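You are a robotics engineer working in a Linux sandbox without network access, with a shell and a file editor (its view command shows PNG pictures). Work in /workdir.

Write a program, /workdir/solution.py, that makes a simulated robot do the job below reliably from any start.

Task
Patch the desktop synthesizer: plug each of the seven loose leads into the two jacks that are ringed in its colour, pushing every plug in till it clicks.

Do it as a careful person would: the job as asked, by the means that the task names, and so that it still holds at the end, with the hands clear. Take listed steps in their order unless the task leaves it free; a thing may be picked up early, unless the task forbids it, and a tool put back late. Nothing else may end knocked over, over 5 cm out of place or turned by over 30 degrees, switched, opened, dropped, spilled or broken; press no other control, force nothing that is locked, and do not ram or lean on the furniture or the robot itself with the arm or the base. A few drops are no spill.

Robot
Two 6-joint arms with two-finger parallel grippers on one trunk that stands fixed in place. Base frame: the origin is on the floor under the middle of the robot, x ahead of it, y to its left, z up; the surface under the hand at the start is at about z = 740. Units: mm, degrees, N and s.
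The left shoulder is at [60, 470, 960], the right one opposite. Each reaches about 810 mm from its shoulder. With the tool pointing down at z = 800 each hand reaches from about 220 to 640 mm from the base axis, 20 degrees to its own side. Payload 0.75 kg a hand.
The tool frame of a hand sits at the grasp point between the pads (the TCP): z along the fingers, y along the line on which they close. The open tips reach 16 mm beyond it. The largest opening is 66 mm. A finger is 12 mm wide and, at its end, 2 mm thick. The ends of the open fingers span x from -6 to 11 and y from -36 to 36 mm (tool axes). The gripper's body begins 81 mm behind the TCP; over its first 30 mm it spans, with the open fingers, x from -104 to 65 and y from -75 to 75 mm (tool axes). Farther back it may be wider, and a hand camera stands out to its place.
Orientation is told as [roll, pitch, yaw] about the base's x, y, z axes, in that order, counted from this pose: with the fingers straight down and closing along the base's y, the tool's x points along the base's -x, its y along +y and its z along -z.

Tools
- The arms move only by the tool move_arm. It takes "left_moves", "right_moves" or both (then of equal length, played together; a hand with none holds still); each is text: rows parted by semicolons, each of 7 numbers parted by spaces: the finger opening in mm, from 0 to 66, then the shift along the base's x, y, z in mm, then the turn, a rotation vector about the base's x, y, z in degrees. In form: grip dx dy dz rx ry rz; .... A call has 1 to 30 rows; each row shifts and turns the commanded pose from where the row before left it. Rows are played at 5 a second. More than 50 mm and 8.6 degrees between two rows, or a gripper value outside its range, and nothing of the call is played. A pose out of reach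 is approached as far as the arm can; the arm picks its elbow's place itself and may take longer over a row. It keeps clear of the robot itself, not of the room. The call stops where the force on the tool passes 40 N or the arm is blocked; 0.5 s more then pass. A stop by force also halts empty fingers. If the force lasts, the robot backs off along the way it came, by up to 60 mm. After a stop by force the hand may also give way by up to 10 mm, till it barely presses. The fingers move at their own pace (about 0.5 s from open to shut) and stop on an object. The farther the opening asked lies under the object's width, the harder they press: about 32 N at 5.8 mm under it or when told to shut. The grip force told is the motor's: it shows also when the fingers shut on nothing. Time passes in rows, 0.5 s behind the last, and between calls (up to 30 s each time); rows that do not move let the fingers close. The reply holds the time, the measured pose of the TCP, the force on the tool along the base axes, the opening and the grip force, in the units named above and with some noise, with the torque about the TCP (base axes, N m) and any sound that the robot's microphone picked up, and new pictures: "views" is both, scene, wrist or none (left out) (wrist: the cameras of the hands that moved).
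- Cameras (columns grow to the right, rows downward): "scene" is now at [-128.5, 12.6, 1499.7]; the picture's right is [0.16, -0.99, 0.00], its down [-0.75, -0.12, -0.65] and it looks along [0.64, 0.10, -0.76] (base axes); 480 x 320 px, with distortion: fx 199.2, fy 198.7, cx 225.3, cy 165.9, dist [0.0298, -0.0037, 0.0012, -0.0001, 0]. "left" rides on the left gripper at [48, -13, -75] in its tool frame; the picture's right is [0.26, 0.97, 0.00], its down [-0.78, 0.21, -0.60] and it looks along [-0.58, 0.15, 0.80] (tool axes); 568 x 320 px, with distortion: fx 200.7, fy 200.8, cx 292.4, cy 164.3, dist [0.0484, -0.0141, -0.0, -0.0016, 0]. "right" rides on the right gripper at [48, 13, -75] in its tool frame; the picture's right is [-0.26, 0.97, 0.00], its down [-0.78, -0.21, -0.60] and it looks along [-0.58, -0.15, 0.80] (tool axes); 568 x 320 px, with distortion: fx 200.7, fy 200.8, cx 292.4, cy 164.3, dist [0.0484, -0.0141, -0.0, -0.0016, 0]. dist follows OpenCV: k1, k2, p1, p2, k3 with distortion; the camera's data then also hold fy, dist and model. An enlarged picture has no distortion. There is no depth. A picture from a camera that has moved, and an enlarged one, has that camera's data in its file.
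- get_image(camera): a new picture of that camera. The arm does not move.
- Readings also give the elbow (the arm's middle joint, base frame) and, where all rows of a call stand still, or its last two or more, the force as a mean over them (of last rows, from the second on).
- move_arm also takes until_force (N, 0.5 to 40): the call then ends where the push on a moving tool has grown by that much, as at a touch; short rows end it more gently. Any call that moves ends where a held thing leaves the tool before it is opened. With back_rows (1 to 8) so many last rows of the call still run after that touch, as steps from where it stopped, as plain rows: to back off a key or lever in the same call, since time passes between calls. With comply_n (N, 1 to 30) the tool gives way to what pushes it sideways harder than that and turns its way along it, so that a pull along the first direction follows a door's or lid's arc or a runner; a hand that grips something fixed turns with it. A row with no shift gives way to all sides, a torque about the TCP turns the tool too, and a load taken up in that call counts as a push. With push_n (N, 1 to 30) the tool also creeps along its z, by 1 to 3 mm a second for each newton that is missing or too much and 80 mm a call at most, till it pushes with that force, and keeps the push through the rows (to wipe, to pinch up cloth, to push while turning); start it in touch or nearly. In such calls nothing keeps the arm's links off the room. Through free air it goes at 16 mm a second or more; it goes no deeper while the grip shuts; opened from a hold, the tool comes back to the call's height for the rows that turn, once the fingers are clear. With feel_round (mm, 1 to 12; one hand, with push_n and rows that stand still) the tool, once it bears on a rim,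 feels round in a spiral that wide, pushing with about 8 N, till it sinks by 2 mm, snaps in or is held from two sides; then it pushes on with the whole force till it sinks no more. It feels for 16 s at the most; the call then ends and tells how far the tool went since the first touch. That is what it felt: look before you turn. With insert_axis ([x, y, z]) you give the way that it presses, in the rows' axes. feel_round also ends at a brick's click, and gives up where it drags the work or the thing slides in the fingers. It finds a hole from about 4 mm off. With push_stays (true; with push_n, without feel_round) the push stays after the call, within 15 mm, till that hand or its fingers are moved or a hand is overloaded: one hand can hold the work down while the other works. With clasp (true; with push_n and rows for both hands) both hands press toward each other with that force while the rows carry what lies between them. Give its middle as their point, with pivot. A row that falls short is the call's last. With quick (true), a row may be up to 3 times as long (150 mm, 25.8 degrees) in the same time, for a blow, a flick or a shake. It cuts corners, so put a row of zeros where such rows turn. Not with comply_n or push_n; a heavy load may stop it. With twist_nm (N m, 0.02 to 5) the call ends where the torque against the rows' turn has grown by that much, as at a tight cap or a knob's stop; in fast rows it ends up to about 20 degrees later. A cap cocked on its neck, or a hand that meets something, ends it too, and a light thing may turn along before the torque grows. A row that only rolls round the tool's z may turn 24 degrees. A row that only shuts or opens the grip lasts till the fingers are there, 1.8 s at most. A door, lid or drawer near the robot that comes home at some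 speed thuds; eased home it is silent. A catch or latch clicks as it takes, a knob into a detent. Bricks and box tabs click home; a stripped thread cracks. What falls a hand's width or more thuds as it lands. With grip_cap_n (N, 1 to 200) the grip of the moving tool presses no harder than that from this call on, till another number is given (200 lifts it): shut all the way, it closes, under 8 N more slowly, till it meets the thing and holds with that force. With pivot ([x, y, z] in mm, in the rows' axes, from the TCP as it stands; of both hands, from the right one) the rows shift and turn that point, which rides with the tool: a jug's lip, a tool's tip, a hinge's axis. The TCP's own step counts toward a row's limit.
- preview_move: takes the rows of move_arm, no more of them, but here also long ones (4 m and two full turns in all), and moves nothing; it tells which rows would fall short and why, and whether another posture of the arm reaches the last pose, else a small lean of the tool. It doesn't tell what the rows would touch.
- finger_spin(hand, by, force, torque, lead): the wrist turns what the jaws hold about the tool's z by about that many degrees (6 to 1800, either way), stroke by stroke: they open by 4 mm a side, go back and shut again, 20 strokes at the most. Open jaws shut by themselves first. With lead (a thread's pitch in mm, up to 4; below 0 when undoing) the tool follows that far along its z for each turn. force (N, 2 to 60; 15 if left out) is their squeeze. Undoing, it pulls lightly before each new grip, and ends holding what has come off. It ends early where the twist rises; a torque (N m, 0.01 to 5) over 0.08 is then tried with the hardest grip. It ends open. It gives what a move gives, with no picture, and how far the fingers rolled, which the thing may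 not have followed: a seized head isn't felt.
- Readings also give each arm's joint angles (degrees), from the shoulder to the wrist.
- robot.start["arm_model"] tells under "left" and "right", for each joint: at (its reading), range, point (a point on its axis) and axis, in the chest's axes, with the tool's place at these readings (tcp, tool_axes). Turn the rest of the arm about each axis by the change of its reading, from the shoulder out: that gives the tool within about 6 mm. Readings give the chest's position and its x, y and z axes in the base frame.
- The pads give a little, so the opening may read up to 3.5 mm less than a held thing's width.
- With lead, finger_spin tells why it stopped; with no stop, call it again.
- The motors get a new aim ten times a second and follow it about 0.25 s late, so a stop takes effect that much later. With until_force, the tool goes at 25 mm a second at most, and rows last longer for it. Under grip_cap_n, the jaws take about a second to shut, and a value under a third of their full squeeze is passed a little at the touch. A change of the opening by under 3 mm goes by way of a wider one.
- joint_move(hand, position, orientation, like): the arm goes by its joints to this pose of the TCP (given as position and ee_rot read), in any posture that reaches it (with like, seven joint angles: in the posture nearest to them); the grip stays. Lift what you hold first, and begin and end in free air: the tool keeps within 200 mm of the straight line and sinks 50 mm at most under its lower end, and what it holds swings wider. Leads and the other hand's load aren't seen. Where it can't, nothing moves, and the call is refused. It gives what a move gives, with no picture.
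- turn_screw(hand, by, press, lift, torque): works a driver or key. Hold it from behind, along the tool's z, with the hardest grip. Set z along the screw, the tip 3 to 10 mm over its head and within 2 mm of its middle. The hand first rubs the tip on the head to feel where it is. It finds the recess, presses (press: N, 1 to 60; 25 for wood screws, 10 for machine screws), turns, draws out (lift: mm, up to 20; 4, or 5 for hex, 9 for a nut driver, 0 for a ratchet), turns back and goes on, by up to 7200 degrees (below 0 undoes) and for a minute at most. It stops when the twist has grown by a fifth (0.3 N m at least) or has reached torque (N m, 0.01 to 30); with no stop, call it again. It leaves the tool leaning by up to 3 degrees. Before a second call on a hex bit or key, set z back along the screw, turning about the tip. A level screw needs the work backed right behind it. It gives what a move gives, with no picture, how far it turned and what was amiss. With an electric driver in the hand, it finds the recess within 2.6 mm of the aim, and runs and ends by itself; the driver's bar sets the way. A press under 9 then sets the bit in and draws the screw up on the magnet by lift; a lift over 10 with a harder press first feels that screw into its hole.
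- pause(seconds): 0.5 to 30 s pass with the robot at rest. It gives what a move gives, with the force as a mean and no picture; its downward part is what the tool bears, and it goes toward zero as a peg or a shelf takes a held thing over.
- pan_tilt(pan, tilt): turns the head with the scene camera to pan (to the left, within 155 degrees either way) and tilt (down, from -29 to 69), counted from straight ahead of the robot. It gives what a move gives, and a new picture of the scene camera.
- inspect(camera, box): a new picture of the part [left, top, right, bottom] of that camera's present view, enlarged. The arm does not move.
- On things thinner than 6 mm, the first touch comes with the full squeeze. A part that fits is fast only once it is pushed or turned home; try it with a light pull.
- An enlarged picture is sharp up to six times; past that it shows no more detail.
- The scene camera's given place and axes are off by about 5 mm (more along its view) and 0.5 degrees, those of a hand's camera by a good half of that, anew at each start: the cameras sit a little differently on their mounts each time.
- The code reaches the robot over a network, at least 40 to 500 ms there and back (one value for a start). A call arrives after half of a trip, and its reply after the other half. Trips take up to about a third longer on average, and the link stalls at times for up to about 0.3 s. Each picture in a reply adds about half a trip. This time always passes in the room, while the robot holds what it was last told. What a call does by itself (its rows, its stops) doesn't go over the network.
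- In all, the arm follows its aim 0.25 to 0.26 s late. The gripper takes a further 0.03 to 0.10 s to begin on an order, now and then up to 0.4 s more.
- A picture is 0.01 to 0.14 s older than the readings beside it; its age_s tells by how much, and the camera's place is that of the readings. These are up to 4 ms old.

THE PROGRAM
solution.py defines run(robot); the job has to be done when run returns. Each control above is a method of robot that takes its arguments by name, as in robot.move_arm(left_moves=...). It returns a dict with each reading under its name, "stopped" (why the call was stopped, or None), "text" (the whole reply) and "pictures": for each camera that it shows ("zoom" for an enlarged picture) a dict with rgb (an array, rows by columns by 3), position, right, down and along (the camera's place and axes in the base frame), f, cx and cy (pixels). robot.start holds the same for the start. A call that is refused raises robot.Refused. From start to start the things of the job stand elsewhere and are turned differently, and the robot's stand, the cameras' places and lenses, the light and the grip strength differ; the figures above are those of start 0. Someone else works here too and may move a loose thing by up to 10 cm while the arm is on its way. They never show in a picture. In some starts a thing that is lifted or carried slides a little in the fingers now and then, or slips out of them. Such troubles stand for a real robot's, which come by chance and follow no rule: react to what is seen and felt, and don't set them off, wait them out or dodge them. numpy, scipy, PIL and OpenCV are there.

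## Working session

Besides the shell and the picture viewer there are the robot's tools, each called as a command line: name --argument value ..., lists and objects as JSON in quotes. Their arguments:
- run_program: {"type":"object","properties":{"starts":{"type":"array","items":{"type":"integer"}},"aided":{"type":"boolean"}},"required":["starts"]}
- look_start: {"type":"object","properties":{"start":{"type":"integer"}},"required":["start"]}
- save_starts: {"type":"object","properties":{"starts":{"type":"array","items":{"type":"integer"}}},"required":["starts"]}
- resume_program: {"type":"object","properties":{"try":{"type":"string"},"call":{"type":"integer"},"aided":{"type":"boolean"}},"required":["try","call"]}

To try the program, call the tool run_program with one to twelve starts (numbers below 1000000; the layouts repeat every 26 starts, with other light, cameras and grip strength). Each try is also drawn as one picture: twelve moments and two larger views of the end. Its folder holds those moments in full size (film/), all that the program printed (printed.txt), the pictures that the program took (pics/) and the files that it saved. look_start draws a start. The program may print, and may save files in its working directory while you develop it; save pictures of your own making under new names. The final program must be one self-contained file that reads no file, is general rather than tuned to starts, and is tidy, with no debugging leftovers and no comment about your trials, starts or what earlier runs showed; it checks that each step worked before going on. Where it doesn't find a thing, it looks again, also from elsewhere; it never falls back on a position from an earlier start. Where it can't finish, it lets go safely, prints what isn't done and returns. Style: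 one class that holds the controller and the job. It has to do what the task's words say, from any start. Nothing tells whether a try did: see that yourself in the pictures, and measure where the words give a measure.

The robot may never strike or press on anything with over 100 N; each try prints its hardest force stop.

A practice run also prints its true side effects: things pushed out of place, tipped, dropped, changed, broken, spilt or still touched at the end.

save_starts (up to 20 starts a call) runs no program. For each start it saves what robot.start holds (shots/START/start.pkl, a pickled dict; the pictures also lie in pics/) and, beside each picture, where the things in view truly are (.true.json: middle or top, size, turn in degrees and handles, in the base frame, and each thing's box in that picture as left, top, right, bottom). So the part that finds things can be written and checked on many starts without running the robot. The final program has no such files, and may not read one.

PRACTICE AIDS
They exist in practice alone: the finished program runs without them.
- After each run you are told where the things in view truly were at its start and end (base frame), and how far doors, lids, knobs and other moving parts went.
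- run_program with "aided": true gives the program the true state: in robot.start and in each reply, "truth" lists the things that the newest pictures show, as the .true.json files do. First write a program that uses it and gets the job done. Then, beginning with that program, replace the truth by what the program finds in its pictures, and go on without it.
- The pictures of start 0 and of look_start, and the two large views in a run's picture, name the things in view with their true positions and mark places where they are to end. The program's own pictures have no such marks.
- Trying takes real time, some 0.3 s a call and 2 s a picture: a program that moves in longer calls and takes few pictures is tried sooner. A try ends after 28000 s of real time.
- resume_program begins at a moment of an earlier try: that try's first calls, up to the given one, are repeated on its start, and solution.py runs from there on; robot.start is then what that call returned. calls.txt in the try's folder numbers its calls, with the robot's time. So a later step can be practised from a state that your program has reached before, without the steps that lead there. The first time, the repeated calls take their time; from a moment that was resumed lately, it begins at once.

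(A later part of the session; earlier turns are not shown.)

```bash
cd /workdir && sed -n 440,900p src/d_job.py
```

```text
    def clutter(self, points, blur, own=False):
        """The share of the table round these points that is not bare; the lead at hand counts only if so asked."""
        return 1 - self.ground_at(points, 0 if own else 1, blur)

    def ground_at(self, points, layer, blur):
        image = cv2.GaussianBlur(self.ground[..., layer], (0, 0), blur / 2, borderType=cv2.BORDER_CONSTANT)
        return sample(image, np.atleast_2d(points[..., :2] - WORKSPACE[0])[..., ::-1] / 2).reshape(points.shape[:-1])

    def leeway(self, plug):
        """How far beyond a plug there is room for the hand: where a cable that runs away from the robot vanishes, a thing
        stands on it."""
        steps = np.arange(24, 90, 4)
        behind = plug.middle - patch(steps, range(-20, 21, 2)) @ turn(2, plug.yaw).T
        hidden = self.ground_at(behind, 2, 1).reshape(len(steps), -1).max(1) < 0.5
        return steps[hidden.argmax()] - 24 if hidden.any() and heading(plug.yaw)[0] < -0.5 else 65

    def places(self):
        """Bare places before and beside the synthesizer where a plug can be set down, and their costs."""
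        u, v, turns = np.array(list(itertools.product(range(20, -180, -15), range(-325, 326, 25), range(-165, 181, 15)))).T
        middles = self.panel[1] + np.c_[u, v, np.full(len(u), PLUG_RADIUS - PANEL_HEIGHT)] @ self.panel[0].T
        yaws = turns + bearing(self.panel[0][:, 0])
        footprint = middles[:, None] + patch(np.arange(-24, 25, 6), np.arange(-15, 16, 5)) @ np.swapaxes(turn(2, yaws), 1, 2)
        costs = 3 * ramp(self.clutter(footprint, 2).mean(1), 0.02, 0.25) + 4 * self.clutter(middles, 22)
        return Plug(middles[costs < 4], yaws[costs < 4]), costs[costs < 4]

    def tether_costs(self, plug, places, mate, length):
        """Costs of moving a plug to these places while the other end of its cable stays where it is."""
        away = (places.middle - mate)[:, :2]
        return (excess(norm(away), length, 20) + excess(130, norm(away), 50) + (wrap(bearing(away) - places.yaw) / 80) ** 2
                + (norm(places.middle - plug.middle) / 200) ** 2 + (wrap(places.yaw - plug.yaw) / 150) ** 2)

    def trail_costs(self, plug, jack):
        """Costs of a plug lying here while its mate goes into the jack. From afar it is dragged nearer, and if it points
        toward the jack it swings round: the table should be bare where it ends."""
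        away = (plug.middle - self.jack(jack)) * [1, 1, 0]
        drag, swing = np.maximum(norm(away) - SLACK, 0), ramp((away * heading(plug.yaw)).sum(-1), 120, -20)
        rest = plug.middle - drag[..., None] * unit(away) - 45 * swing[..., None] * AHEAD
        upset = np.maximum(ramp(drag, 0, 40), swing)
        return swing ** 2 + (drag / 110) ** 2 + upset * (10 * self.clutter(rest, 22) + 4 * self.clutter((rest + plug.middle) / 2, 22))

    def hang_costs(self, hand, start, places, jack):
        """Costs of lifting a whole lead from a start and laying it out behind these places."""
        track = places.middle - np.array([HANG_SPAN + 10, LAID_SPAN, 210, 140, 70])[:, None, None] * heading(places.yaw)
        return (0.6 + [4, 8, 2, 2, 2] @ self.clutter(track, 20) + self.trail_costs(Plug(track[1], places.yaw + 180), jack)
                + (norm(track[0] - start) / 700) ** 2 + excess(norm((track[0] - SHOULDER[hand])[:, :2]), 560, 120))

    def detour(self, hand, plug, picking, places, hang, seating, passing):
        """The best plan that sets a plug down at one of these places on its way; seating and passing are the costs from there
        on if the hand shifts its grip and plugs it in, and if it lets go."""
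        best = picking.reshape(*picking.shape[:2], -1).argmin(2)[..., None, None]
        grasps = np.take_along_axis(GRASPS.reshape(*picking.shape[:2], -1, 4), best, 2)
        before, after = inverse(hand, *grasp_pose(plug, grasps)), inverse(hand, *grasp_pose(places, GRASPS[..., 0, :]))
        laying = self.grasp_costs(hand, places, GRASPS[..., 0, :], self.obstacles(self.seated))
        jumps = abs(np.diff(after, axis=1, prepend=after[:, :1])).max(-1) > 120
        shifting = np.maximum.accumulate(np.where(jumps | (GRASPS[..., 0, 1] == 0), np.inf, laying), 1) + seating
        travel = (abs(after - before)[..., 3:].max(-1) / 180) ** 2
        moving = np.where(hang, 0.3, 1) * travel + picking.min((2, 3))[..., None]
        costs = moving + np.minimum(shifting, laying + passing)
        k, *grasp = index = least(costs)
        WHY[costs[index]] = f"pick {picking.min((2, 3))[grasp[0], grasp[1]]:.1f} travel {travel[index]:.1f} lay {laying[index]:.1f} turn {laying[(k, slice(0, grasp[0] + 1), *grasp[1:])].max():.1f} {WHY['base'](k)}"  #D
        return (costs[index], grasps[grasp[0], grasp[1], 0], shifting[index] < (laying + passing)[index],
                Plug(places.middle[k], places.yaw[k]), GRASPS[(*grasp, 0)], hang.ravel()[k])

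    def plans(self, name, plugs):
        """Ways to go on with a lead: straight to a jack, or by way of a place before the synthesizer."""
        jacks = self.open_jacks(name)
        places, bareness = self.places()
        ready = {hand: self.grasp_costs(hand, places, GRASPS[0, 0, :, 0], self.obstacles(())).min(1) for hand in HANDS}
        able = {hand: strain(inverse(hand, *grasp_pose(places, GRASPS[1::3, :, 0, 0]))).min((1, 2)) for hand in HANDS}
        picking = {(hand, k): self.pick_costs(hand, plug) for hand in HANDS for k, plug in enumerate(plugs)}
        for jack in jacks:
            seating = {hand: np.array([self.jack_costs(hand, holding(tilt, 180.), jack).min() + (40 - tilt) / 30
                                       for tilt in GRASPS[:2, 0, 0, 0, 0]]) + 0.8 * (JACKS[jack, 0] < 0) for hand in HANDS}
            passing = 1.5 * (1 + self.passes) + np.min([ready[hand] + seating[hand][0] for hand in HANDS], 0)
            for (hand, k), costs in picking.items():
                plug, moving, trailing = plugs[k], np.full((2, len(bareness)), np.inf), np.inf
                if len(jacks) == 1:
                    mate, = set(self.jacks_of(name)) - {jack}
                    moving[0], trailing = self.tether_costs(plug, places, self.jack(mate), 170), 0
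                else:
                    moving[1] = self.hang_costs(hand, plug.middle, places, jack)
                if len(plugs) == 2:
                    mate = plugs[1 - k]
                    trailing = self.trail_costs(mate, jack)
                    if mate.middle[0] < self.panel[1][0] - 60:
                        moving[0] = self.tether_costs(plug, places, mate.middle, 250) + trailing
                direct = costs[:2, 0] + seating[hand][:, None, None] + trailing
                WHY[direct.min()] = f"pick {costs[:2, 0][least(direct)]:.1f} trail {trailing:.1f} seat {seating[hand]}"  #D
                yield Plan(direct.min(), hand, plug, GRASPS[:2, 0][least(direct)], jack)
                base = 0.5 + bareness + moving.min(0)
                rough = base + np.minimum(ready[hand] + seating[hand][0], able[hand] + passing) + costs.min()
                ranked = np.argsort(rough)[:np.sum(rough < rough.min(initial=np.inf) + 5)]
                chosen = np.array([k for yaw in set(places.yaw) for k in ranked[places.yaw[ranked] == yaw][:24:2]], int)
                if len(chosen):
                    column = chosen[:, None, None, None]
                    WHY['base'] = lambda k: f"bare {bareness[chosen[k]]:.1f} move {moving.min(0)[chosen[k]]:.1f} pass {passing[chosen[k]]:.1f} seat {seating[hand][0]:.1f}"  #D
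                    cost, grasp, keep, *way = self.detour(hand, plug, costs, Plug(places.middle[chosen], places.yaw[chosen]),
                                                          moving.argmin(0)[column], (base + seating[hand][0])[column],
                                                          (base + passing)[column])
                    yield Plan(cost, hand, plug, grasp, jack if keep else None, *way)

    def restarts(self, name):
        """Ways to draw a lead's one seated plug out again and lay the whole lead out anew. They grow cheaper with each
        mishap of the other plug, and dearer each time that one is taken."""
        grasp, (places, bareness) = GRASPS[0, 0, 0, 0], self.places()
        for hand, jack in itertools.product(HANDS, self.seated.intersection(self.jacks_of(name))):
            costs = (7 + 4 * self.unplugged - 3 * len(self.mishaps) + self.jack_costs(hand, holding(*grasp[:2]), jack).min()
                     + bareness + self.grasp_costs(hand, places, grasp, self.obstacles(self.seated))
                     + self.hang_costs(hand, self.jack(jack), places, jack))
            for k in np.argsort(costs)[:1]:
                yield Plan(costs[k], hand, None, grasp, None, Plug(places.middle[k], places.yaw[k]), grasp, True)

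    # The job.

    def pick(self, hand, name, plug, grasp):
        """Takes a lying plug. The fingers come down shut, so that no cable gets between them, and open for each look."""
        self.busy, seen, wide = hand, plug, 0.45 * abs(grasp[3])
        plug = Plug(plug.middle + self.offset[hand], plug.yaw)
        self.come_over(hand, *self.backed(hand, plug, grasp, 110))
        for distance, gap, reach, speed in ((65, 44., 36., 45.), (24, 26 + wide, 6., 15.)):
            self.line(hand, *self.backed(hand, plug, grasp, distance), gap=1., speed=speed, tolerance=15.)
            self.grip(hand, gap)
            plug, grasp = self.spot_plug(hand, name, plug, grasp, reach)
        say('   offset', plug.middle - seen.middle)  #D
        self.offset[hand] += np.clip(plug.middle - seen.middle - self.offset[hand], -15, 15) / 2
        self.seize(hand, plug, grasp, 19 + wide)

    def backed(self, hand, plug, grasp, distance):
        """The pose of a grasp, drawn back along the line on which the hand's camera sees the plug."""
        p, R = grasp_pose(plug, grasp)
        return p - distance * R @ unit(grip_point(R) - self.eye[hand][1] - self.mount(hand)), R

    def seize(self, hand, plug, grasp, gap):
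        """Brings the open fingers down on the table round the plug and shuts them."""
        self.line(hand, *self.backed(hand, plug, grasp, -1.5), gap=gap, speed=9., touch=True, tolerance=14.)
        p, R = self.neutral(hand)
        if self.command(hand, [(p - UP, R)] * 3, 0., touch=True)['stopped']:
            self.grip(hand, 0.)
        say('   gap', self.state[hand + '_finger_gap'])  #D
        self.held, self.facets = holding(*grasp[:2]), None
        self.taken = Plug(plug.middle, plug.yaw + grasp[3]), np.r_[grasp[:3], 0]
        self.check_hold(hand)

    def gauge_hold(self, hand, name):
        """Measures how a plug that has just been taken sits; where it does not show well, again a little higher up."""
        for _ in range(2):
            p, R = self.poses[hand]
            around = p + (self.held[1] + patch((-20, 38), (-10, 10)) @ self.held[0].T) @ R.T
            self.spot_held(hand, name, self.placed(hand, self.zoom(hand, around)))
            if self.facets is not None:
                break
            self.line(hand, p + 25 * UP, speed=20.)

    def check_hold(self, hand):
        if not 7.5 < self.state[hand + '_finger_gap'] < 13:
            self.held = None
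            raise Trouble('the fingers do not hold the plug')

    def lay_out(self, hand, name, place, wrist):
        """Lifts the whole lead, steers the held plug's mate over a spot behind the place, lets it down there and draws the
        cable out toward the place."""
        (start, now), spot = self.station(hand), place.middle - HANG_SPAN * heading(place.yaw)
        self.carry(hand, [(outward(hand, start + 30 * UP, 270), now), dangling(hand, outward(hand, start, 380), HANG_HEIGHT, now)],
                   speed=20., ease=4.)
        self.carry(hand, [dangling(hand, spot, height, wrist) for height in (HANG_HEIGHT, TABLE + 365)],
                   speed=28., ease=5.5, tolerance=35.)
        start, now = self.station(hand)
        aside = self.spot_mate(name, start - self.offset[hand] - LAID_SPAN * UP) + self.offset[hand] - start
        over = np.r_[spot[:2] - np.clip(aside[:2], -70, [15, 70]), start[2]]
        start, end = np.r_[over[:2], TABLE + 290], place.middle + 30 * UP
        self.carry(hand, [(over, now), (start, now)], speed=12., ease=3., tolerance=35.)
        peek('down')  #D
        self.carry(hand, [(start + (end - start) * [s, s, 1 - (1 - s) ** 0.7], now + (wrist - now) * ramp(s, 0.1, 0.8))
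                          for s in np.linspace(0.1, 1, 10)], speed=22.)
        peek('laid')  #D
        say('   LAID', place.middle - self.offset[hand] - LAID_SPAN * heading(place.yaw), wrap(place.yaw + 180))  #D

    def move_over(self, hand, place, wrist):
        """Takes the held plug to just above a place on the table."""
        start, now = self.station(hand)
        self.carry(hand, [(start + 60 * UP, now), (np.r_[place.middle[:2], start[2] + 60], wrist), (place.middle + 30 * UP, wrist)],
                   speed=30.)

    def set_down(self, hand, name, place, grasp, hang=False):
        """Sets the held plug on the table; with hang, the whole lead is laid out anew behind it."""
        p, R = grasp_pose(place, grasp)
        wrist = inverse(hand, p + UP * 30, R)[3:]
        if hang:
            self.lay_out(hand, name, place, wrist)
        else:
            self.move_over(hand, place, wrist)
        for height in (4, -1, -6, -11):
            self.line(hand, p + height * UP, R, speed=12., touch=True, tolerance=18.)
            if self.poses[hand][0][2] > p[2] + height + 2:
                break

    def shift_grip(self, hand, name, place, grasp):
        """Tilts the fingers into the grasp for plugging in; the plug lies on the table and stays caged between them."""
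        p, R = self.poses[hand]
        plug = Plug(np.r_[(p + R @ self.held[1])[:2], (p + R @ grip_point(R))[2]], place.yaw)
        self.grip(hand, 16.)
        self.held, grasps = None, np.linspace(grasp, np.r_[GRASPS[0, 0, 0, 0, 0], grasp[1:]], 16)
        path = inverse(hand, *grasp_pose(Plug(plug.middle + 3 * UP, plug.yaw), grasps))
        self.follow(hand, np.vstack([self.joints(hand), path]), speed=15., tolerance=12.)
        self.seize(hand, *self.spot_plug(hand, name, plug, grasps[-1], 8.), 16.)

    def tip(self, hand):
        """Where the held plug's tip is."""
        p, R = self.poses[hand]
        return p + R @ (self.held[1] + TIP * self.held[0][:, 0])

    def face_jack(self, hand, jack):
        """Takes the jack to be where the head's camera has seen it; gives the best azimuth for the fingers over it."""
        self.socket = self.panel[0], self.panel[1] + self.offset[hand]
        self.hole = self.jack(jack, self.socket)
        costs = self.jack_costs(hand, self.held, jack)
        if not costs.min() < HOPELESS:
            raise Trouble('the jack is out of reach with this hold')
        return AZIMUTHS[costs.argmin()]

    def sight_jack(self, hand, jack, spread):
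        """Renews the hand's own idea of the jack: its hole's place and its axes. Gives the picture."""
        self.socket, picture = self.spot_panel(hand, jack, self.socket, spread)
        offset = (self.jack(jack, self.socket) - self.tip(hand)) @ self.socket[0]
        self.hole = self.tip(hand) + self.panel[0] @ offset
        self.socket = self.socket[0], self.hole - self.socket[0] @ JACKS[jack]
        say('   tip', -offset, 'slant', np.degrees(np.arccos(-self.poses[hand][1] @ self.held[0][:, 0] @ self.socket[0][:, 2])))  #D
        return picture

    def depth(self, hand):
        return self.hole[2] - self.tip(hand)[2]

    def push(self, hand, trim):
        """Pushes the held plug down harder and harder for as long as its pin is in the hole, and home once it has clicked.
        Tells whether it has."""
        (p, R), tip = self.poses[hand], self.tip(hand)

        def bear(force, angle):
            rock, sunk = rotmat(R[:, 1] * angle), tip[2] - self.tip(hand)[2]
            pivot = np.r_[tip[:2], self.hole[2] + sunk]
            reply = self.press(hand, pivot + rock @ (p - pivot) - (sunk + 2.5) * UP, rock @ R, -force * UP, trim)
            say('   push', force, angle, (self.tip(hand) - self.hole) @ self.panel[0], self.state[hand + '_ft_force'])  #D
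            return 'snap' in str(reply.get('heard'))

        for force, angle in PUSHES:
            if bear(force, angle):
                with contextlib.suppress(Trouble):
                    bear(min(force + 6, PUSHES[-1][0]), 0)
                self.command(hand, [self.neutral(hand)], touch=True)
                return True
            if force > 10 and self.depth(hand) < 3.5:
                break
        return False

    def plug_in(self, hand, name, jack):
        """Stands the held plug over the jack, glides its tip into the hole and pushes it in till it clicks."""
        def hover(offset):
            return tool_pose(self.held, self.hole + offset - TIP * axes[:, 0], axes)

        self.gauge_hold(hand, name)
        azimuth = self.face_jack(hand, jack)
        axes = self.panel[0] @ standing(azimuth)
        radial = bearing(self.hole - SHOULDER[hand])
        oblique = wrap(bearing(-axes[:, 2]) - radial)
        glide = UP - 0.9 * heading(radial + np.copysign(np.clip(abs(oblique), 25, 65), oblique))
        (start, now), goal = self.station(hand), self.hole + (42 + TIP) * UP + 65 * axes[:, 2]
        wrist = inverse(hand, *hover(36 * glide))[3:]
        self.carry(hand, [(start + 30 * UP, now), (start + (goal - start) * [0.15, 0.15, 1], now + 0.1 * (wrist - now)), (goal, wrist)],
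                   speed=35., tolerance=18.)
        self.sight_jack(hand, jack, (10., 2.5))
        axes, across, aside = self.socket[0] @ standing(azimuth), unit(np.cross(UP, glide)), np.zeros(3)
        misses, drifts, jams = [], [0.], 0
        say('   azimuth', azimuth, 'oblique', oblique, 'glide', glide)  #D
        self.line(hand, *hover(36 * glide), speed=20., tolerance=14.)
        while len(misses) < 6 and jams < 2:
            self.line(hand, *hover(14 * glide), speed=20., tolerance=14.)
            self.line(hand, *hover(9 * glide), tolerance=10.)
            self.check_hold(hand)
            self.spot_held(hand, name, self.sight_jack(hand, jack, (3., 1.)))
            if norm(self.tip(hand) - self.hole) > 28:
                raise Trouble('the plug does not get over its jack')
            for height in (5, 2, -1.5):
                trim = self.trim(hand)
                self.line(hand, *hover(aside + (height + 0.8) * glide - 0.8 * UP), trim=trim)
            if self.push(hand, trim):
                self.seated.add(jack)
                return
            picture = self.sight_jack(hand, jack, (2.5, 1.))
            depth = self.depth(hand)
            if depth < 6:  # the tip rests beside the hole, which tells how far along the line of sight it truly is
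                sight = unit(self.tip(hand) - picture['position'])
                slide = np.clip(depth / (sight @ self.socket[0][:, 2]), -3, 3) * sight
                drifts.append((self.tip(hand) - self.hole - aside) @ across)
                self.held = self.held[0], self.held[1] + slide @ self.poses[hand][1]
                misses = [miss + slide for miss in misses] + [self.tip(hand) - self.hole]
                aside = likeliest_hole(misses) - np.clip(np.mean(drifts), -2, 2) * across
                say('   MISS slide', slide @ sight, 'at', misses[-1], 'next', aside)  #D
            else:
                jams += 1
                say('   JAM', depth)  #D
            p, R = self.poses[hand]
            self.line(hand, p + UP * (depth + 10), R, speed=8.)
        raise Trouble('the plug has not clicked in')

    def unplug(self, hand, jack):
        """Takes the plug that sits in a jack and draws it out."""
        def around(distance):
            p, R = tool_pose(self.held, self.hole + FRONT * UP, self.socket[0] @ standing(azimuth))
            return p + distance * unit(UP - R[:, 2]), R

        self.busy, self.held, self.facets = hand, holding(*GRASPS[0, 0, 0, 0, :2]), None
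        azimuth = self.face_jack(hand, jack)
        self.come_over(hand, *around(110))
        for distance, spread in ((75, (10., 2.5)), (35, (3., 1.))):
            self.line(hand, *around(distance), gap=18., speed=25., tolerance=14.)
            self.sight_jack(hand, jack, spread)
        self.line(hand, *around(0), speed=12., tolerance=10.)
        self.grip(hand, 0.)
        self.check_hold(hand)
        p, R = self.poses[hand]
        for force in (12, 17, 22, 27, 32):
            self.press(hand, np.r_[p[:2], self.poses[hand][0][2] + 2], R, force * UP, 0.)
            say('   pull', force, self.poses[hand][0] - p, self.state[hand + '_ft_force'])  #D
            if self.depth(hand) < 4:
                self.seated.remove(jack)
                return self.line(hand, p + 60 * UP, R, speed=20.)
        self.held = None
        raise Trouble('the plug does not come out')

    def advance(self, name):
        """Does the next step for a lead: plugs in one end, or lays the lead where that can be done."""
        plugs = self.find_lead(name, doubt=len(self.mishaps) == 2)
        if name in FORCE and not self.unplugged and len(self.open_jacks(name)) == 1: plugs = []  #D
        plan = min([*self.plans(name, plugs), *self.restarts(name)], key=lambda plan: plan.cost, default=Plan(np.inf))
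        show(plan)  #D
        if not plan.cost < HOPELESS:
            raise Trouble('no hand can take its plug' if plugs else 'no loose plug is to be seen')
        hand = plan.hand
        place = plan.place and Plug(plan.place.middle + self.offset[hand], plan.place.yaw)
        if plan.plug:
            self.pick(hand, name, plan.plug, plan.grasp)
        else:
            self.mishaps, self.unplugged, self.taken = [], self.unplugged + 1, (place, plan.laying, True)
            self.unplug(hand, *self.seated.intersection(self.jacks_of(name)))
        if place:
            self.set_down(hand, name, place, plan.laying, plan.hang)
            if plan.jack is not None:
                self.shift_grip(hand, name, place, plan.laying)
                self.taken += (plan.hang,)
        if plan.jack is not None:
            self.plug_in(hand, name, plan.jack)
        self.passes = self.passes + 1 if plan.jack is None else 0
        self.withdraw()

    def recover(self, name):
        """After a trouble: notes where it happened, lays a held plug and its cable as they lay before, and withdraws."""
        hand = self.busy
        if hand:
            self.mishaps.append(self.poses[hand])
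            self.aim[hand] = self.neutral(hand)
            with contextlib.suppress(Trouble):
                if self.held:
                    self.check_hold(hand)
                    self.set_down(hand, name, *self.taken)
            for _ in range(3):
                with contextlib.suppress(Trouble):
                    return self.withdraw()

    def order(self):
        """The leads in the order of work: what lies before the synthesizer, then those whose jacks others would hem in, then
        each side from the synthesizer outward, which clears the table for the next; last those of the front row alone."""
        pictures = self.survey(*WORKSPACE)
        found = {name: self.loose_plugs(pictures, WORKSPACE, name) for name in LEADS}
        self.first_seen = {name: np.mean([plug.middle for plug in plugs], 0) for name, plugs in found.items() if plugs}

        def rank(name):
            jacks = JACKS[self.jacks_of(name)]
            neighbours = (norm(jacks[:, None] - JACKS[list(self.rings)]) < 45).sum(1).max() - 1
            aside = (self.first_seen.get(name, self.panel[1]) - self.panel[1])[1]
            return jacks[:, 0].max() < 0, abs(aside) > 160, neighbours < 3, aside < 0, abs(aside)

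        return sorted(found, key=rank)

    def connect(self, name):
        """Works on a lead till both its plugs are in, or it has had too many setbacks."""
        self.mishaps, self.unplugged, self.passes, setbacks = [], 0, 0, 0
        for _ in range(12):
            if not self.open_jacks(name) or setbacks >= 6:
                break
            keep(self, name)  #D
            try:
                self.advance(name)
            except (Trouble, self.robot.Refused) as trouble:
                print(f'{name} lead: {trouble}')
                setbacks += 1 if self.busy else 3
                self.recover(name)

    def prepare(self):
        """Parks the hands and looks for the synthesizer, with the head turned otherwise where it does not show well."""
        for hand in HANDS:
            self.park(hand)
        for pan, tilt in ((0, 52), (-8, 46), (8, 57)):
            self.scene = self.call('pan_tilt', pan=pan, tilt=tilt)['pictures']['scene']
            if restore(self): return  #D
            if self.read_panel():
                return
        raise Trouble('its ringed jacks are not to be seen')

    def run(self):
        try:
            self.prepare()
        except (Trouble, self.robot.Refused) as trouble:
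            print(f'The synthesizer is not patched: {trouble}')
            return
        names = self.order()
        names = self.names = self.__dict__.get('names') or names  #D
        names = names[:LIMIT]  #D
        for _ in range(2):
            for name in names:
                self.connect(name)
            keep(self, 'pass')  #D
            pictures = self.track_panel()
            draw_plan(pictures, *self.front_zone())  #D
            names = [name for name in names if self.open_jacks(name)]
            if not names:
                break
        keep(self, 'end')  #D
        print(f"Not fully plugged in: {', '.join(names)}" if names else 'All seven leads are plugged in.')


def run(robot):
    robot = Counted(robot)  #D
    Patcher(robot).run()
    finish()  #D
```

```bash
cd /workdir && cat src/a_math.py src/b_kin.py
```

```text
import collections
import contextlib
import itertools

import cv2
import numpy as np
from scipy.optimize import least_squares
from scipy.spatial.transform import Rotation

# The robot.
HANDS = ('left', 'right')
SHOULDER = {'left': np.array([60., 470., 960.]), 'right': np.array([60., -470., 960.])}
JOINT_SIGNS = {'left': np.array([-1, 1, 1, -1, 1, -1]), 'right': np.ones(6)}
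TOOL_DOWN = np.diag([-1., 1., -1.])
UPPER_ARM, UPPER_ARM_ANGLE = np.hypot(300, 59.55), np.degrees(np.arctan2(59.55, 300))
FOREARM, HAND_LENGTH = 300., 199.7
FRICTION = np.array([0.33, 0.56, 0.42, 0.04, 0.08, 0.2])  # degrees that a moving joint trails its command
TRIM = np.array([0.6, 0.8, 0.8, 3., 1., 3.])  # and by how much that may vary
STIFFNESS = np.array([75., 255., 215., 16., 70., 10.])  # N m per radian
STAND_FRONT, STAND_TOP = 195., 835.
TABLE = 740.
AHEAD, UP = np.eye(3)[::2]
WORKSPACE = np.array([[200., -730.], [690., 590.]])

# The synthesizer, about the middle of its jacks: x toward the knobs, y to the left.
PANEL_HEIGHT = 43.
CASE = np.array([[-49., -155., -PANEL_HEIGHT], [79., 155., 0.]])
JACKS = np.array([[-21. + 42 * row, 120. - 30 * col, 0.] for row in (0, 1) for col in range(9)])
RING = 12.
HUES = {'red': 2, 'orange': 25, 'yellow': 50, 'green': 128, 'blue': 222, 'purple': 278}
LEADS = (*HUES, 'white')
BOUNCE_HUE = 4.  # light thrown back by the wood shifts warm colours this far toward red

# A plug, along its axis from the middle of its body.
TIP, FRONT, GRIP, REAR, TAIL = 26., 12., -6., -13., -21.
PLUG_RADIUS, PIN_RADIUS, TIP_RADIUS = 5.2, 1.6, 0.8
HEXAGON = np.array([(0, 6 * np.cos(a), 6 * np.sin(a)) for a in np.radians(np.arange(0, 360, 60))])
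# Its outline: place along the axis, radius, share of the radius to the side, and which end (0 for the flanks).
OUTLINE = np.array([(along, radius, side, 0) for side in (-1, 1) for along, radius in
                    [(a, 5.75) for a in np.linspace(-11, 10, 8)] + [(-16, 3.5), (-18, 3.2), (-20, 2.9), (-24, 1.8)]]
                   + [(FRONT, 5.6, side, 1) for side in np.linspace(-0.7, 0.7, 8)]
                   + [(REAR, 5.6, side, -1) for side in (-0.9, -0.8, 0.8, 0.9)])
HANG_HEIGHT = TABLE + 455  # with one plug held this high, the other hangs well clear of the table
HANG_SPAN, LAID_SPAN = 320., 275.  # how far the hand draws a hanging lead out, and how far apart its plugs then are
SLACK = 210.  # a lying plug is dragged till it is this near to its mate's jack

# Ways to take a lying plug: tilt toward its pin, roll of the hand, lean about its axis, and skew that shutting takes out.
# The first two tilts, with the first roll, are fit for plugging in.
GRASPS = np.stack(np.meshgrid((40., 35., 25., 15., 0., -15., -25., -35.), (180., 0.), (0., -12., 12.),
                              (0., -12., 12., -24., 24.), indexing='ij'), -1)
AZIMUTHS = np.arange(-100, 101, 5.)  # of the fingers over the panel
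PUSHES = ((7, 0), (11, 0), (15, 0), (20, 0), (20, 5), (20, -5), (26, 0), (30, 0))  # force, and angle to rock a plug that jams
HOPELESS = 40.  # a plan that costs more is not tried

Plug = collections.namedtuple('Plug', 'middle yaw')
Plan = collections.namedtuple('Plan', 'cost hand plug grasp jack place laying hang', defaults=(None,) * 7)


class Trouble(Exception):
    """A step has not worked."""


def turn(axis, degrees):
    """Rotation matrices about the x (0), y (1) or z (2) axis."""
    a = np.radians(degrees)
    R = np.zeros(np.shape(a) + (3, 3))
    i, j = (axis + 1) % 3, (axis + 2) % 3
    R[..., axis, axis] = 1
    R[..., i, i] = R[..., j, j] = np.cos(a)
    R[..., j, i] = np.sin(a)
    R[..., i, j] = -np.sin(a)
    return R


def rotvec(R):
    return np.degrees(Rotation.from_matrix(R).as_rotvec())


def rotmat(vector):
    return Rotation.from_rotvec(np.radians(vector)).as_matrix()


def wrap(degrees):
    return (np.asarray(degrees) + 180) % 360 - 180


def norm(v):
    return np.linalg.norm(v, axis=-1)


def heading(degrees):
    return turn(2, degrees)[..., 0]


def bearing(v):
    return np.degrees(np.arctan2(v[..., 1], v[..., 0]))


def ramp(x, low, high):
    return np.clip((x - low) / (high - low), 0, 1)


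def excess(x, limit, scale):
    return (np.maximum(x - limit, 0) / scale) ** 2


def least(costs):
    return np.unravel_index(costs.argmin(), costs.shape)


def circle(radius, count):
    return radius * heading(np.arange(count) * 360 / count)


def camera_axes(picture):
    u, _, v = np.linalg.svd(np.array([picture['right'], picture['down'], picture['along']], float).T)
    return u @ v


def pixels(picture, Q):
    """Pixel coordinates of points given in the camera's frame."""
    depth = np.maximum(Q[..., 2], 1)
    x, y = Q[..., 0] / depth, Q[..., 1] / depth
    if 'dist' in picture:
        k1, k2, p1, p2, k3 = picture['dist']
        r = np.minimum(x * x + y * y, 3.2)
        g = 1 + r * (k1 + r * (k2 + r * k3))
        x, y = x * g + 2 * p1 * x * y + p2 * (r + 2 * x * x), y * g + p1 * (r + 2 * y * y) + 2 * p2 * x * y
    return np.stack([picture['cx'] + picture['f'] * x, picture['cy'] + picture.get('fy', picture['f']) * y], -1)


def project(picture, P):
    return pixels(picture, (P - picture['position']) @ camera_axes(picture))


def in_view(picture, uv):
    return ((uv >= 0) & (uv <= np.array(picture['rgb'].shape[1::-1]) - 1)).all(-1)


def sample(image, uv):
    """Bilinear values of an image at pixel coordinates; zero outside."""
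    flat = uv.reshape(-1, uv.shape[-2], 2).astype(np.float32)
    return cv2.remap(image, flat, None, cv2.INTER_LINEAR).reshape(uv.shape[:-1] + image.shape[2:])


def plan_grid(low, high, step, z):
    """Points of a level plane, rows along x and columns along y."""
    X, Y = np.meshgrid(np.arange(low[0], high[0], step), np.arange(low[1], high[1], step), indexing='ij')
    return np.stack([X, Y, np.full_like(X, z)], -1)


def plan_view(pictures, P):
    """What the pictures show at these points; later pictures cover earlier ones."""
    view = np.zeros(P.shape, np.float32)
    for picture in pictures:
        uv = project(picture, P)
        seen = in_view(picture, uv)
        view[seen] = sample(picture['rgb'], uv)[seen]
    return view


def overhead(pictures, centre, half):
    """A picture as from straight above, made of what the pictures show in the level plane round a centre."""
    P = plan_grid(centre - half, centre + half, 0.5, centre[2])
    return {'rgb': plan_view(pictures, P), 'position': P[0, 0] + 1000 * UP, 'f': 2000., 'cx': 0., 'cy': 0.,
            'right': (0, 1, 0), 'down': (1, 0, 0), 'along': (0, 0, -1)}


def forward(hand, q):
    """Tool position and axes for joint angles (waist, shoulder, elbow, forearm roll, pitch, roll)."""
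    R = turn(2, q[..., 0])
    p = SHOULDER[hand] + (R @ turn(1, q[..., 1] + UPPER_ARM_ANGLE))[..., 2] * UPPER_ARM
    R = R @ turn(1, q[..., 1] + q[..., 2])
    p = p + R[..., 2] * FOREARM
    R = R @ wrist_axes(q[..., 3:])
    return p + R[..., 2] * HAND_LENGTH, R


def wrist_axes(wrist):
    return turn(2, wrist[..., 0]) @ turn(1, wrist[..., 1]) @ turn(2, wrist[..., 2])


def arm_angles(hand, position, point, elbow):
    """Waist, shoulder and elbow that bring a point of the forearm's frame nearest to a position, within the elbow's range."""
    w = position - SHOULDER[hand]
    radius = np.sqrt(np.maximum(norm(w[..., :2]) ** 2 - point[..., 1] ** 2, 1))
    length = np.hypot(point[..., 0], point[..., 2])
    bend = np.arccos(np.clip((radius ** 2 + w[..., 2] ** 2 - UPPER_ARM ** 2 - length ** 2) / (2 * UPPER_ARM * length), -1, 1))
    offset = np.arctan2(point[..., 0], point[..., 2]) - np.radians(UPPER_ARM_ANGLE)
    bend = np.clip(bend - offset, *np.radians(elbow)) + offset
    lean = np.arctan2(radius, w[..., 2]) - np.arctan2(length * np.sin(bend), UPPER_ARM + length * np.cos(bend))
    return np.stack([bearing(w) - np.degrees(np.arctan2(point[..., 1], radius)), np.degrees(lean) - UPPER_ARM_ANGLE,
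                     np.degrees(bend - offset)], -1)


def inverse(hand, p, R):
    """Joint angles for a tool pose, with the elbow up and a positive wrist pitch."""
    arm = arm_angles(hand, p - R[..., 2] * HAND_LENGTH, UP * FOREARM, (0., 180.))
    M = np.swapaxes(turn(2, arm[..., 0]) @ turn(1, arm[..., 1] + arm[..., 2]), -1, -2) @ R
    wrist = [bearing(M[..., 2]), np.degrees(np.arccos(np.clip(M[..., 2, 2], -1, 1))),
             np.degrees(np.arctan2(M[..., 2, 1], -M[..., 2, 0]))]
    return np.concatenate([arm, np.stack(wrist, -1)], -1)


def steer(hand, point, position, wrist):
    """Joint angles that bring a point of the tool as near to a position as they can with the wrist's angles given."""
    offset = UP * FOREARM + (wrist_axes(wrist) @ (UP * HAND_LENGTH + point)[..., None])[..., 0]
    return np.concatenate([arm_angles(hand, position, offset, (24., 158.)), wrist], -1)


def outward(hand, point, radius):
    """The point, moved out to this distance from the shoulder if it is nearer, so that the gripper can rise past that."""
    away = (point - SHOULDER[hand]) * [1, 1, 0]
    return point + unit(away) * max(radius - norm(away), 0)


def dangling(hand, point, height, wrist):
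    """The place this high over a point, and wrist angles that hold a lead there: at about the yaw of the given ones, with the
    fingers as far down as the arm's reach allows, so that the cable cannot wind round them."""
    position = np.r_[point[:2], height]
    return position, (0, np.interp(norm(position - SHOULDER[hand]), (530, 720), (100, 40)), np.clip(wrist[2] + 0.7 * wrist[0], -150, 150))


def sag(q):
    """What has to be added to joint angles so that the soft joints come to rest there."""
    forearm = turn(1, q[1] + q[2])
    moment = np.cross(UP, (forearm @ wrist_axes(q[3:]))[:, 2])
    upper, lower = np.sin(np.radians(q[1] + UPPER_ARM_ANGLE)), forearm[0, 2]
    return -np.array([0, 0.25 * upper + 0.85 * lower + 0.27 * moment[1], 0.66 * lower,
                      moment @ forearm[:, 2], 0.32 * moment @ (forearm @ turn(2, q[3]))[:, 1], 0])


def strain(q):
    """Cost of a posture: it rises toward the joints' ends and the straight wrist, and is infinite past them."""
    parts = np.stack([ramp(q[..., 1], 60, 68.5), ramp(q[..., 2], 55, 34), ramp(q[..., 2], 150, 165),
                      ramp(abs(q[..., 3]), 145, 165), ramp(q[..., 4], 27, 13), ramp(q[..., 4], 100, 118),
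                      ramp(abs(q[..., 5]), 150, 166)])
    return np.where(parts.max(0) < 1, (parts ** 2).sum(0), np.inf)


def tool_axes(azimuth, tilt, roll, lean=0.):
    """Fingers tilted from straight down toward the azimuth; at roll 0 the hand camera is underneath."""
    return turn(2, azimuth) @ turn(0, lean) @ turn(1, 180 - np.asarray(tilt)) @ turn(2, roll)


def grip_point(R):
    """Where a lying plug's axis crosses the pads when the fingertips touch the table with these axes."""
    rise = R[..., 2, 0]
    return np.stack([3.6 - 3.3 * rise, 0 * rise, 11 + 1.3 * abs(rise)], -1)


def holding(tilt, roll):
    """A plug's axes and middle in tool axes, once it is picked up with this tilt and roll."""
    R = tool_axes(0., tilt, roll)
    return np.swapaxes(R, -1, -2), grip_point(R) - GRIP * R[..., 0, :]


def lying(yaw, lean=0.):
    return turn(2, yaw) @ turn(0, lean)


def standing(azimuth):
    """Axes of a plug with its pin down and the fingers pointing toward the azimuth."""
    return turn(2, azimuth + 180) @ turn(1, 90.)


def tool_pose(held, middle, axes):
    """The tool's pose that gives a held plug this middle and these axes."""
    R = axes @ np.swapaxes(held[0], -1, -2)
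    return middle - (R @ held[1][..., None])[..., 0], R


def grasp_pose(plug, grasp):
    """The tool's pose with the open fingers round a lying plug; for many of both, the plugs run along the first axis."""
    tilt, roll, lean, skew = np.moveaxis(grasp, -1, 0)
    yaw = np.reshape(plug.yaw, np.shape(plug.yaw) + (1,) * tilt.ndim)
    middle = plug.middle.reshape(yaw.shape + (3,)) + GRIP * (heading(yaw) - heading(yaw + skew))
    return tool_pose(holding(tilt, roll), middle, lying(yaw + skew, lean))


def finger_points(gap):
    """Corners of both fingers' cross-sections from the tip back, in tool axes."""
    sections = (((-1.3, 8.5), 1.2, 16), ((-4.6, 10.5), 6, 6), ((-8, 12.5), 11.3, -5), ((-14, 17), 14, -16),
                ((-21, 22), 18, -28), ((-28, 28), 22, -42), ((-18, 18), 22, -70))
    return np.array([[(x, side * (gap / 2 + y), z) for xs, thickness, z in sections for x in xs for y in (0, thickness)]
                     for side in (-1, 1)])


def hand_points(gap):
    """Points on the outline of the fingers, the gripper, its cameras and the wrist, in tool axes."""
    bar = [(x, y, z) for x in (-16, 16) for z in (-76, -100) for y in range(-75, 76, 25)]
    body = [(x, y, z) for y in (-21, 0, 21) for x, z in ((-104, -95), (-106, -112), (-82, -102), (-60, -108), (-80, -135),
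                                                          (48, -72), (65, -81), (60, -100), (-30, -150), (30, -150))]
    corners = finger_points(gap).reshape(2, -1, 2, 2, 3)
    return np.vstack([corners.reshape(-1, 3), (corners[:, 1:] + corners[:, :-1]).mean(3).reshape(-1, 3) / 2, bar, body])


def pose_cost(hand, p, R, gap, boxes):
    """Cost of tool poses: the posture's strain and the hand's nearness to the table and to boxes (axes, origin, low, high)."""
    cost = strain(inverse(hand, p, R))
    reached = np.isfinite(cost)
    points = hand_points(gap)
    P = p[reached][:, None] + points @ np.swapaxes(R[reached], -1, -2)
    room = np.where(points[:, 2] < -20, P[..., 2] - TABLE, np.inf)
    for axes, origin, low, high in boxes:
        Q = (P - origin) @ axes
        outside = np.maximum(low - Q, Q - high)
        room = np.minimum(room, norm(np.maximum(outside, 0)) + np.minimum(outside.max(-1), 0))
    margin = 2 + 0.06 * norm(points - [4, 0, 16])
    cost[reached] += (np.maximum(10 - (room - margin).min(-1), 0) / 7) ** 3
    return cost


def paced(hand, path, speed, ease):
    """Rows along a dense joint path, at most speed mm apart, that gather and lose speed over about ease rows."""
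    p, R = forward(hand, path)
    steps = np.max([norm(np.diff(p, axis=0)) / speed, norm(rotvec(R[1:] @ np.swapaxes(R[:-1], 1, 2))) / 8,
                    abs(np.diff(path, axis=0)).max(1) / 11], 0)
    done = np.r_[0, np.cumsum(steps + 1e-9)]
    k = np.arange(int(np.ceil(done[-1] + 0.65 * ease)))
    share = np.minimum(np.minimum(k + 1, 0.5 + 0.75 * k[::-1]) / ease, 1)
    marks = np.cumsum(share) / share.sum() * done[-1]
    return np.stack([np.interp(marks, done, joint) for joint in path.T], -1)


def likeliest_hole(misses):
    """Where to aim next, from the place where a hole is thought to be, after a tip has come down beside it at these places."""
    P = plan_grid((-5, -5), (5.1, 5.1), 0.5, 0.)
    chance = np.exp(-norm(P) ** 2 / 8) * np.prod([ramp(norm((P - miss)[..., :2]), 0.8, 2.2) + 0.02 for miss in misses], 0)
    return P[least(-cv2.GaussianBlur(chance, (0, 0), 2))]
```

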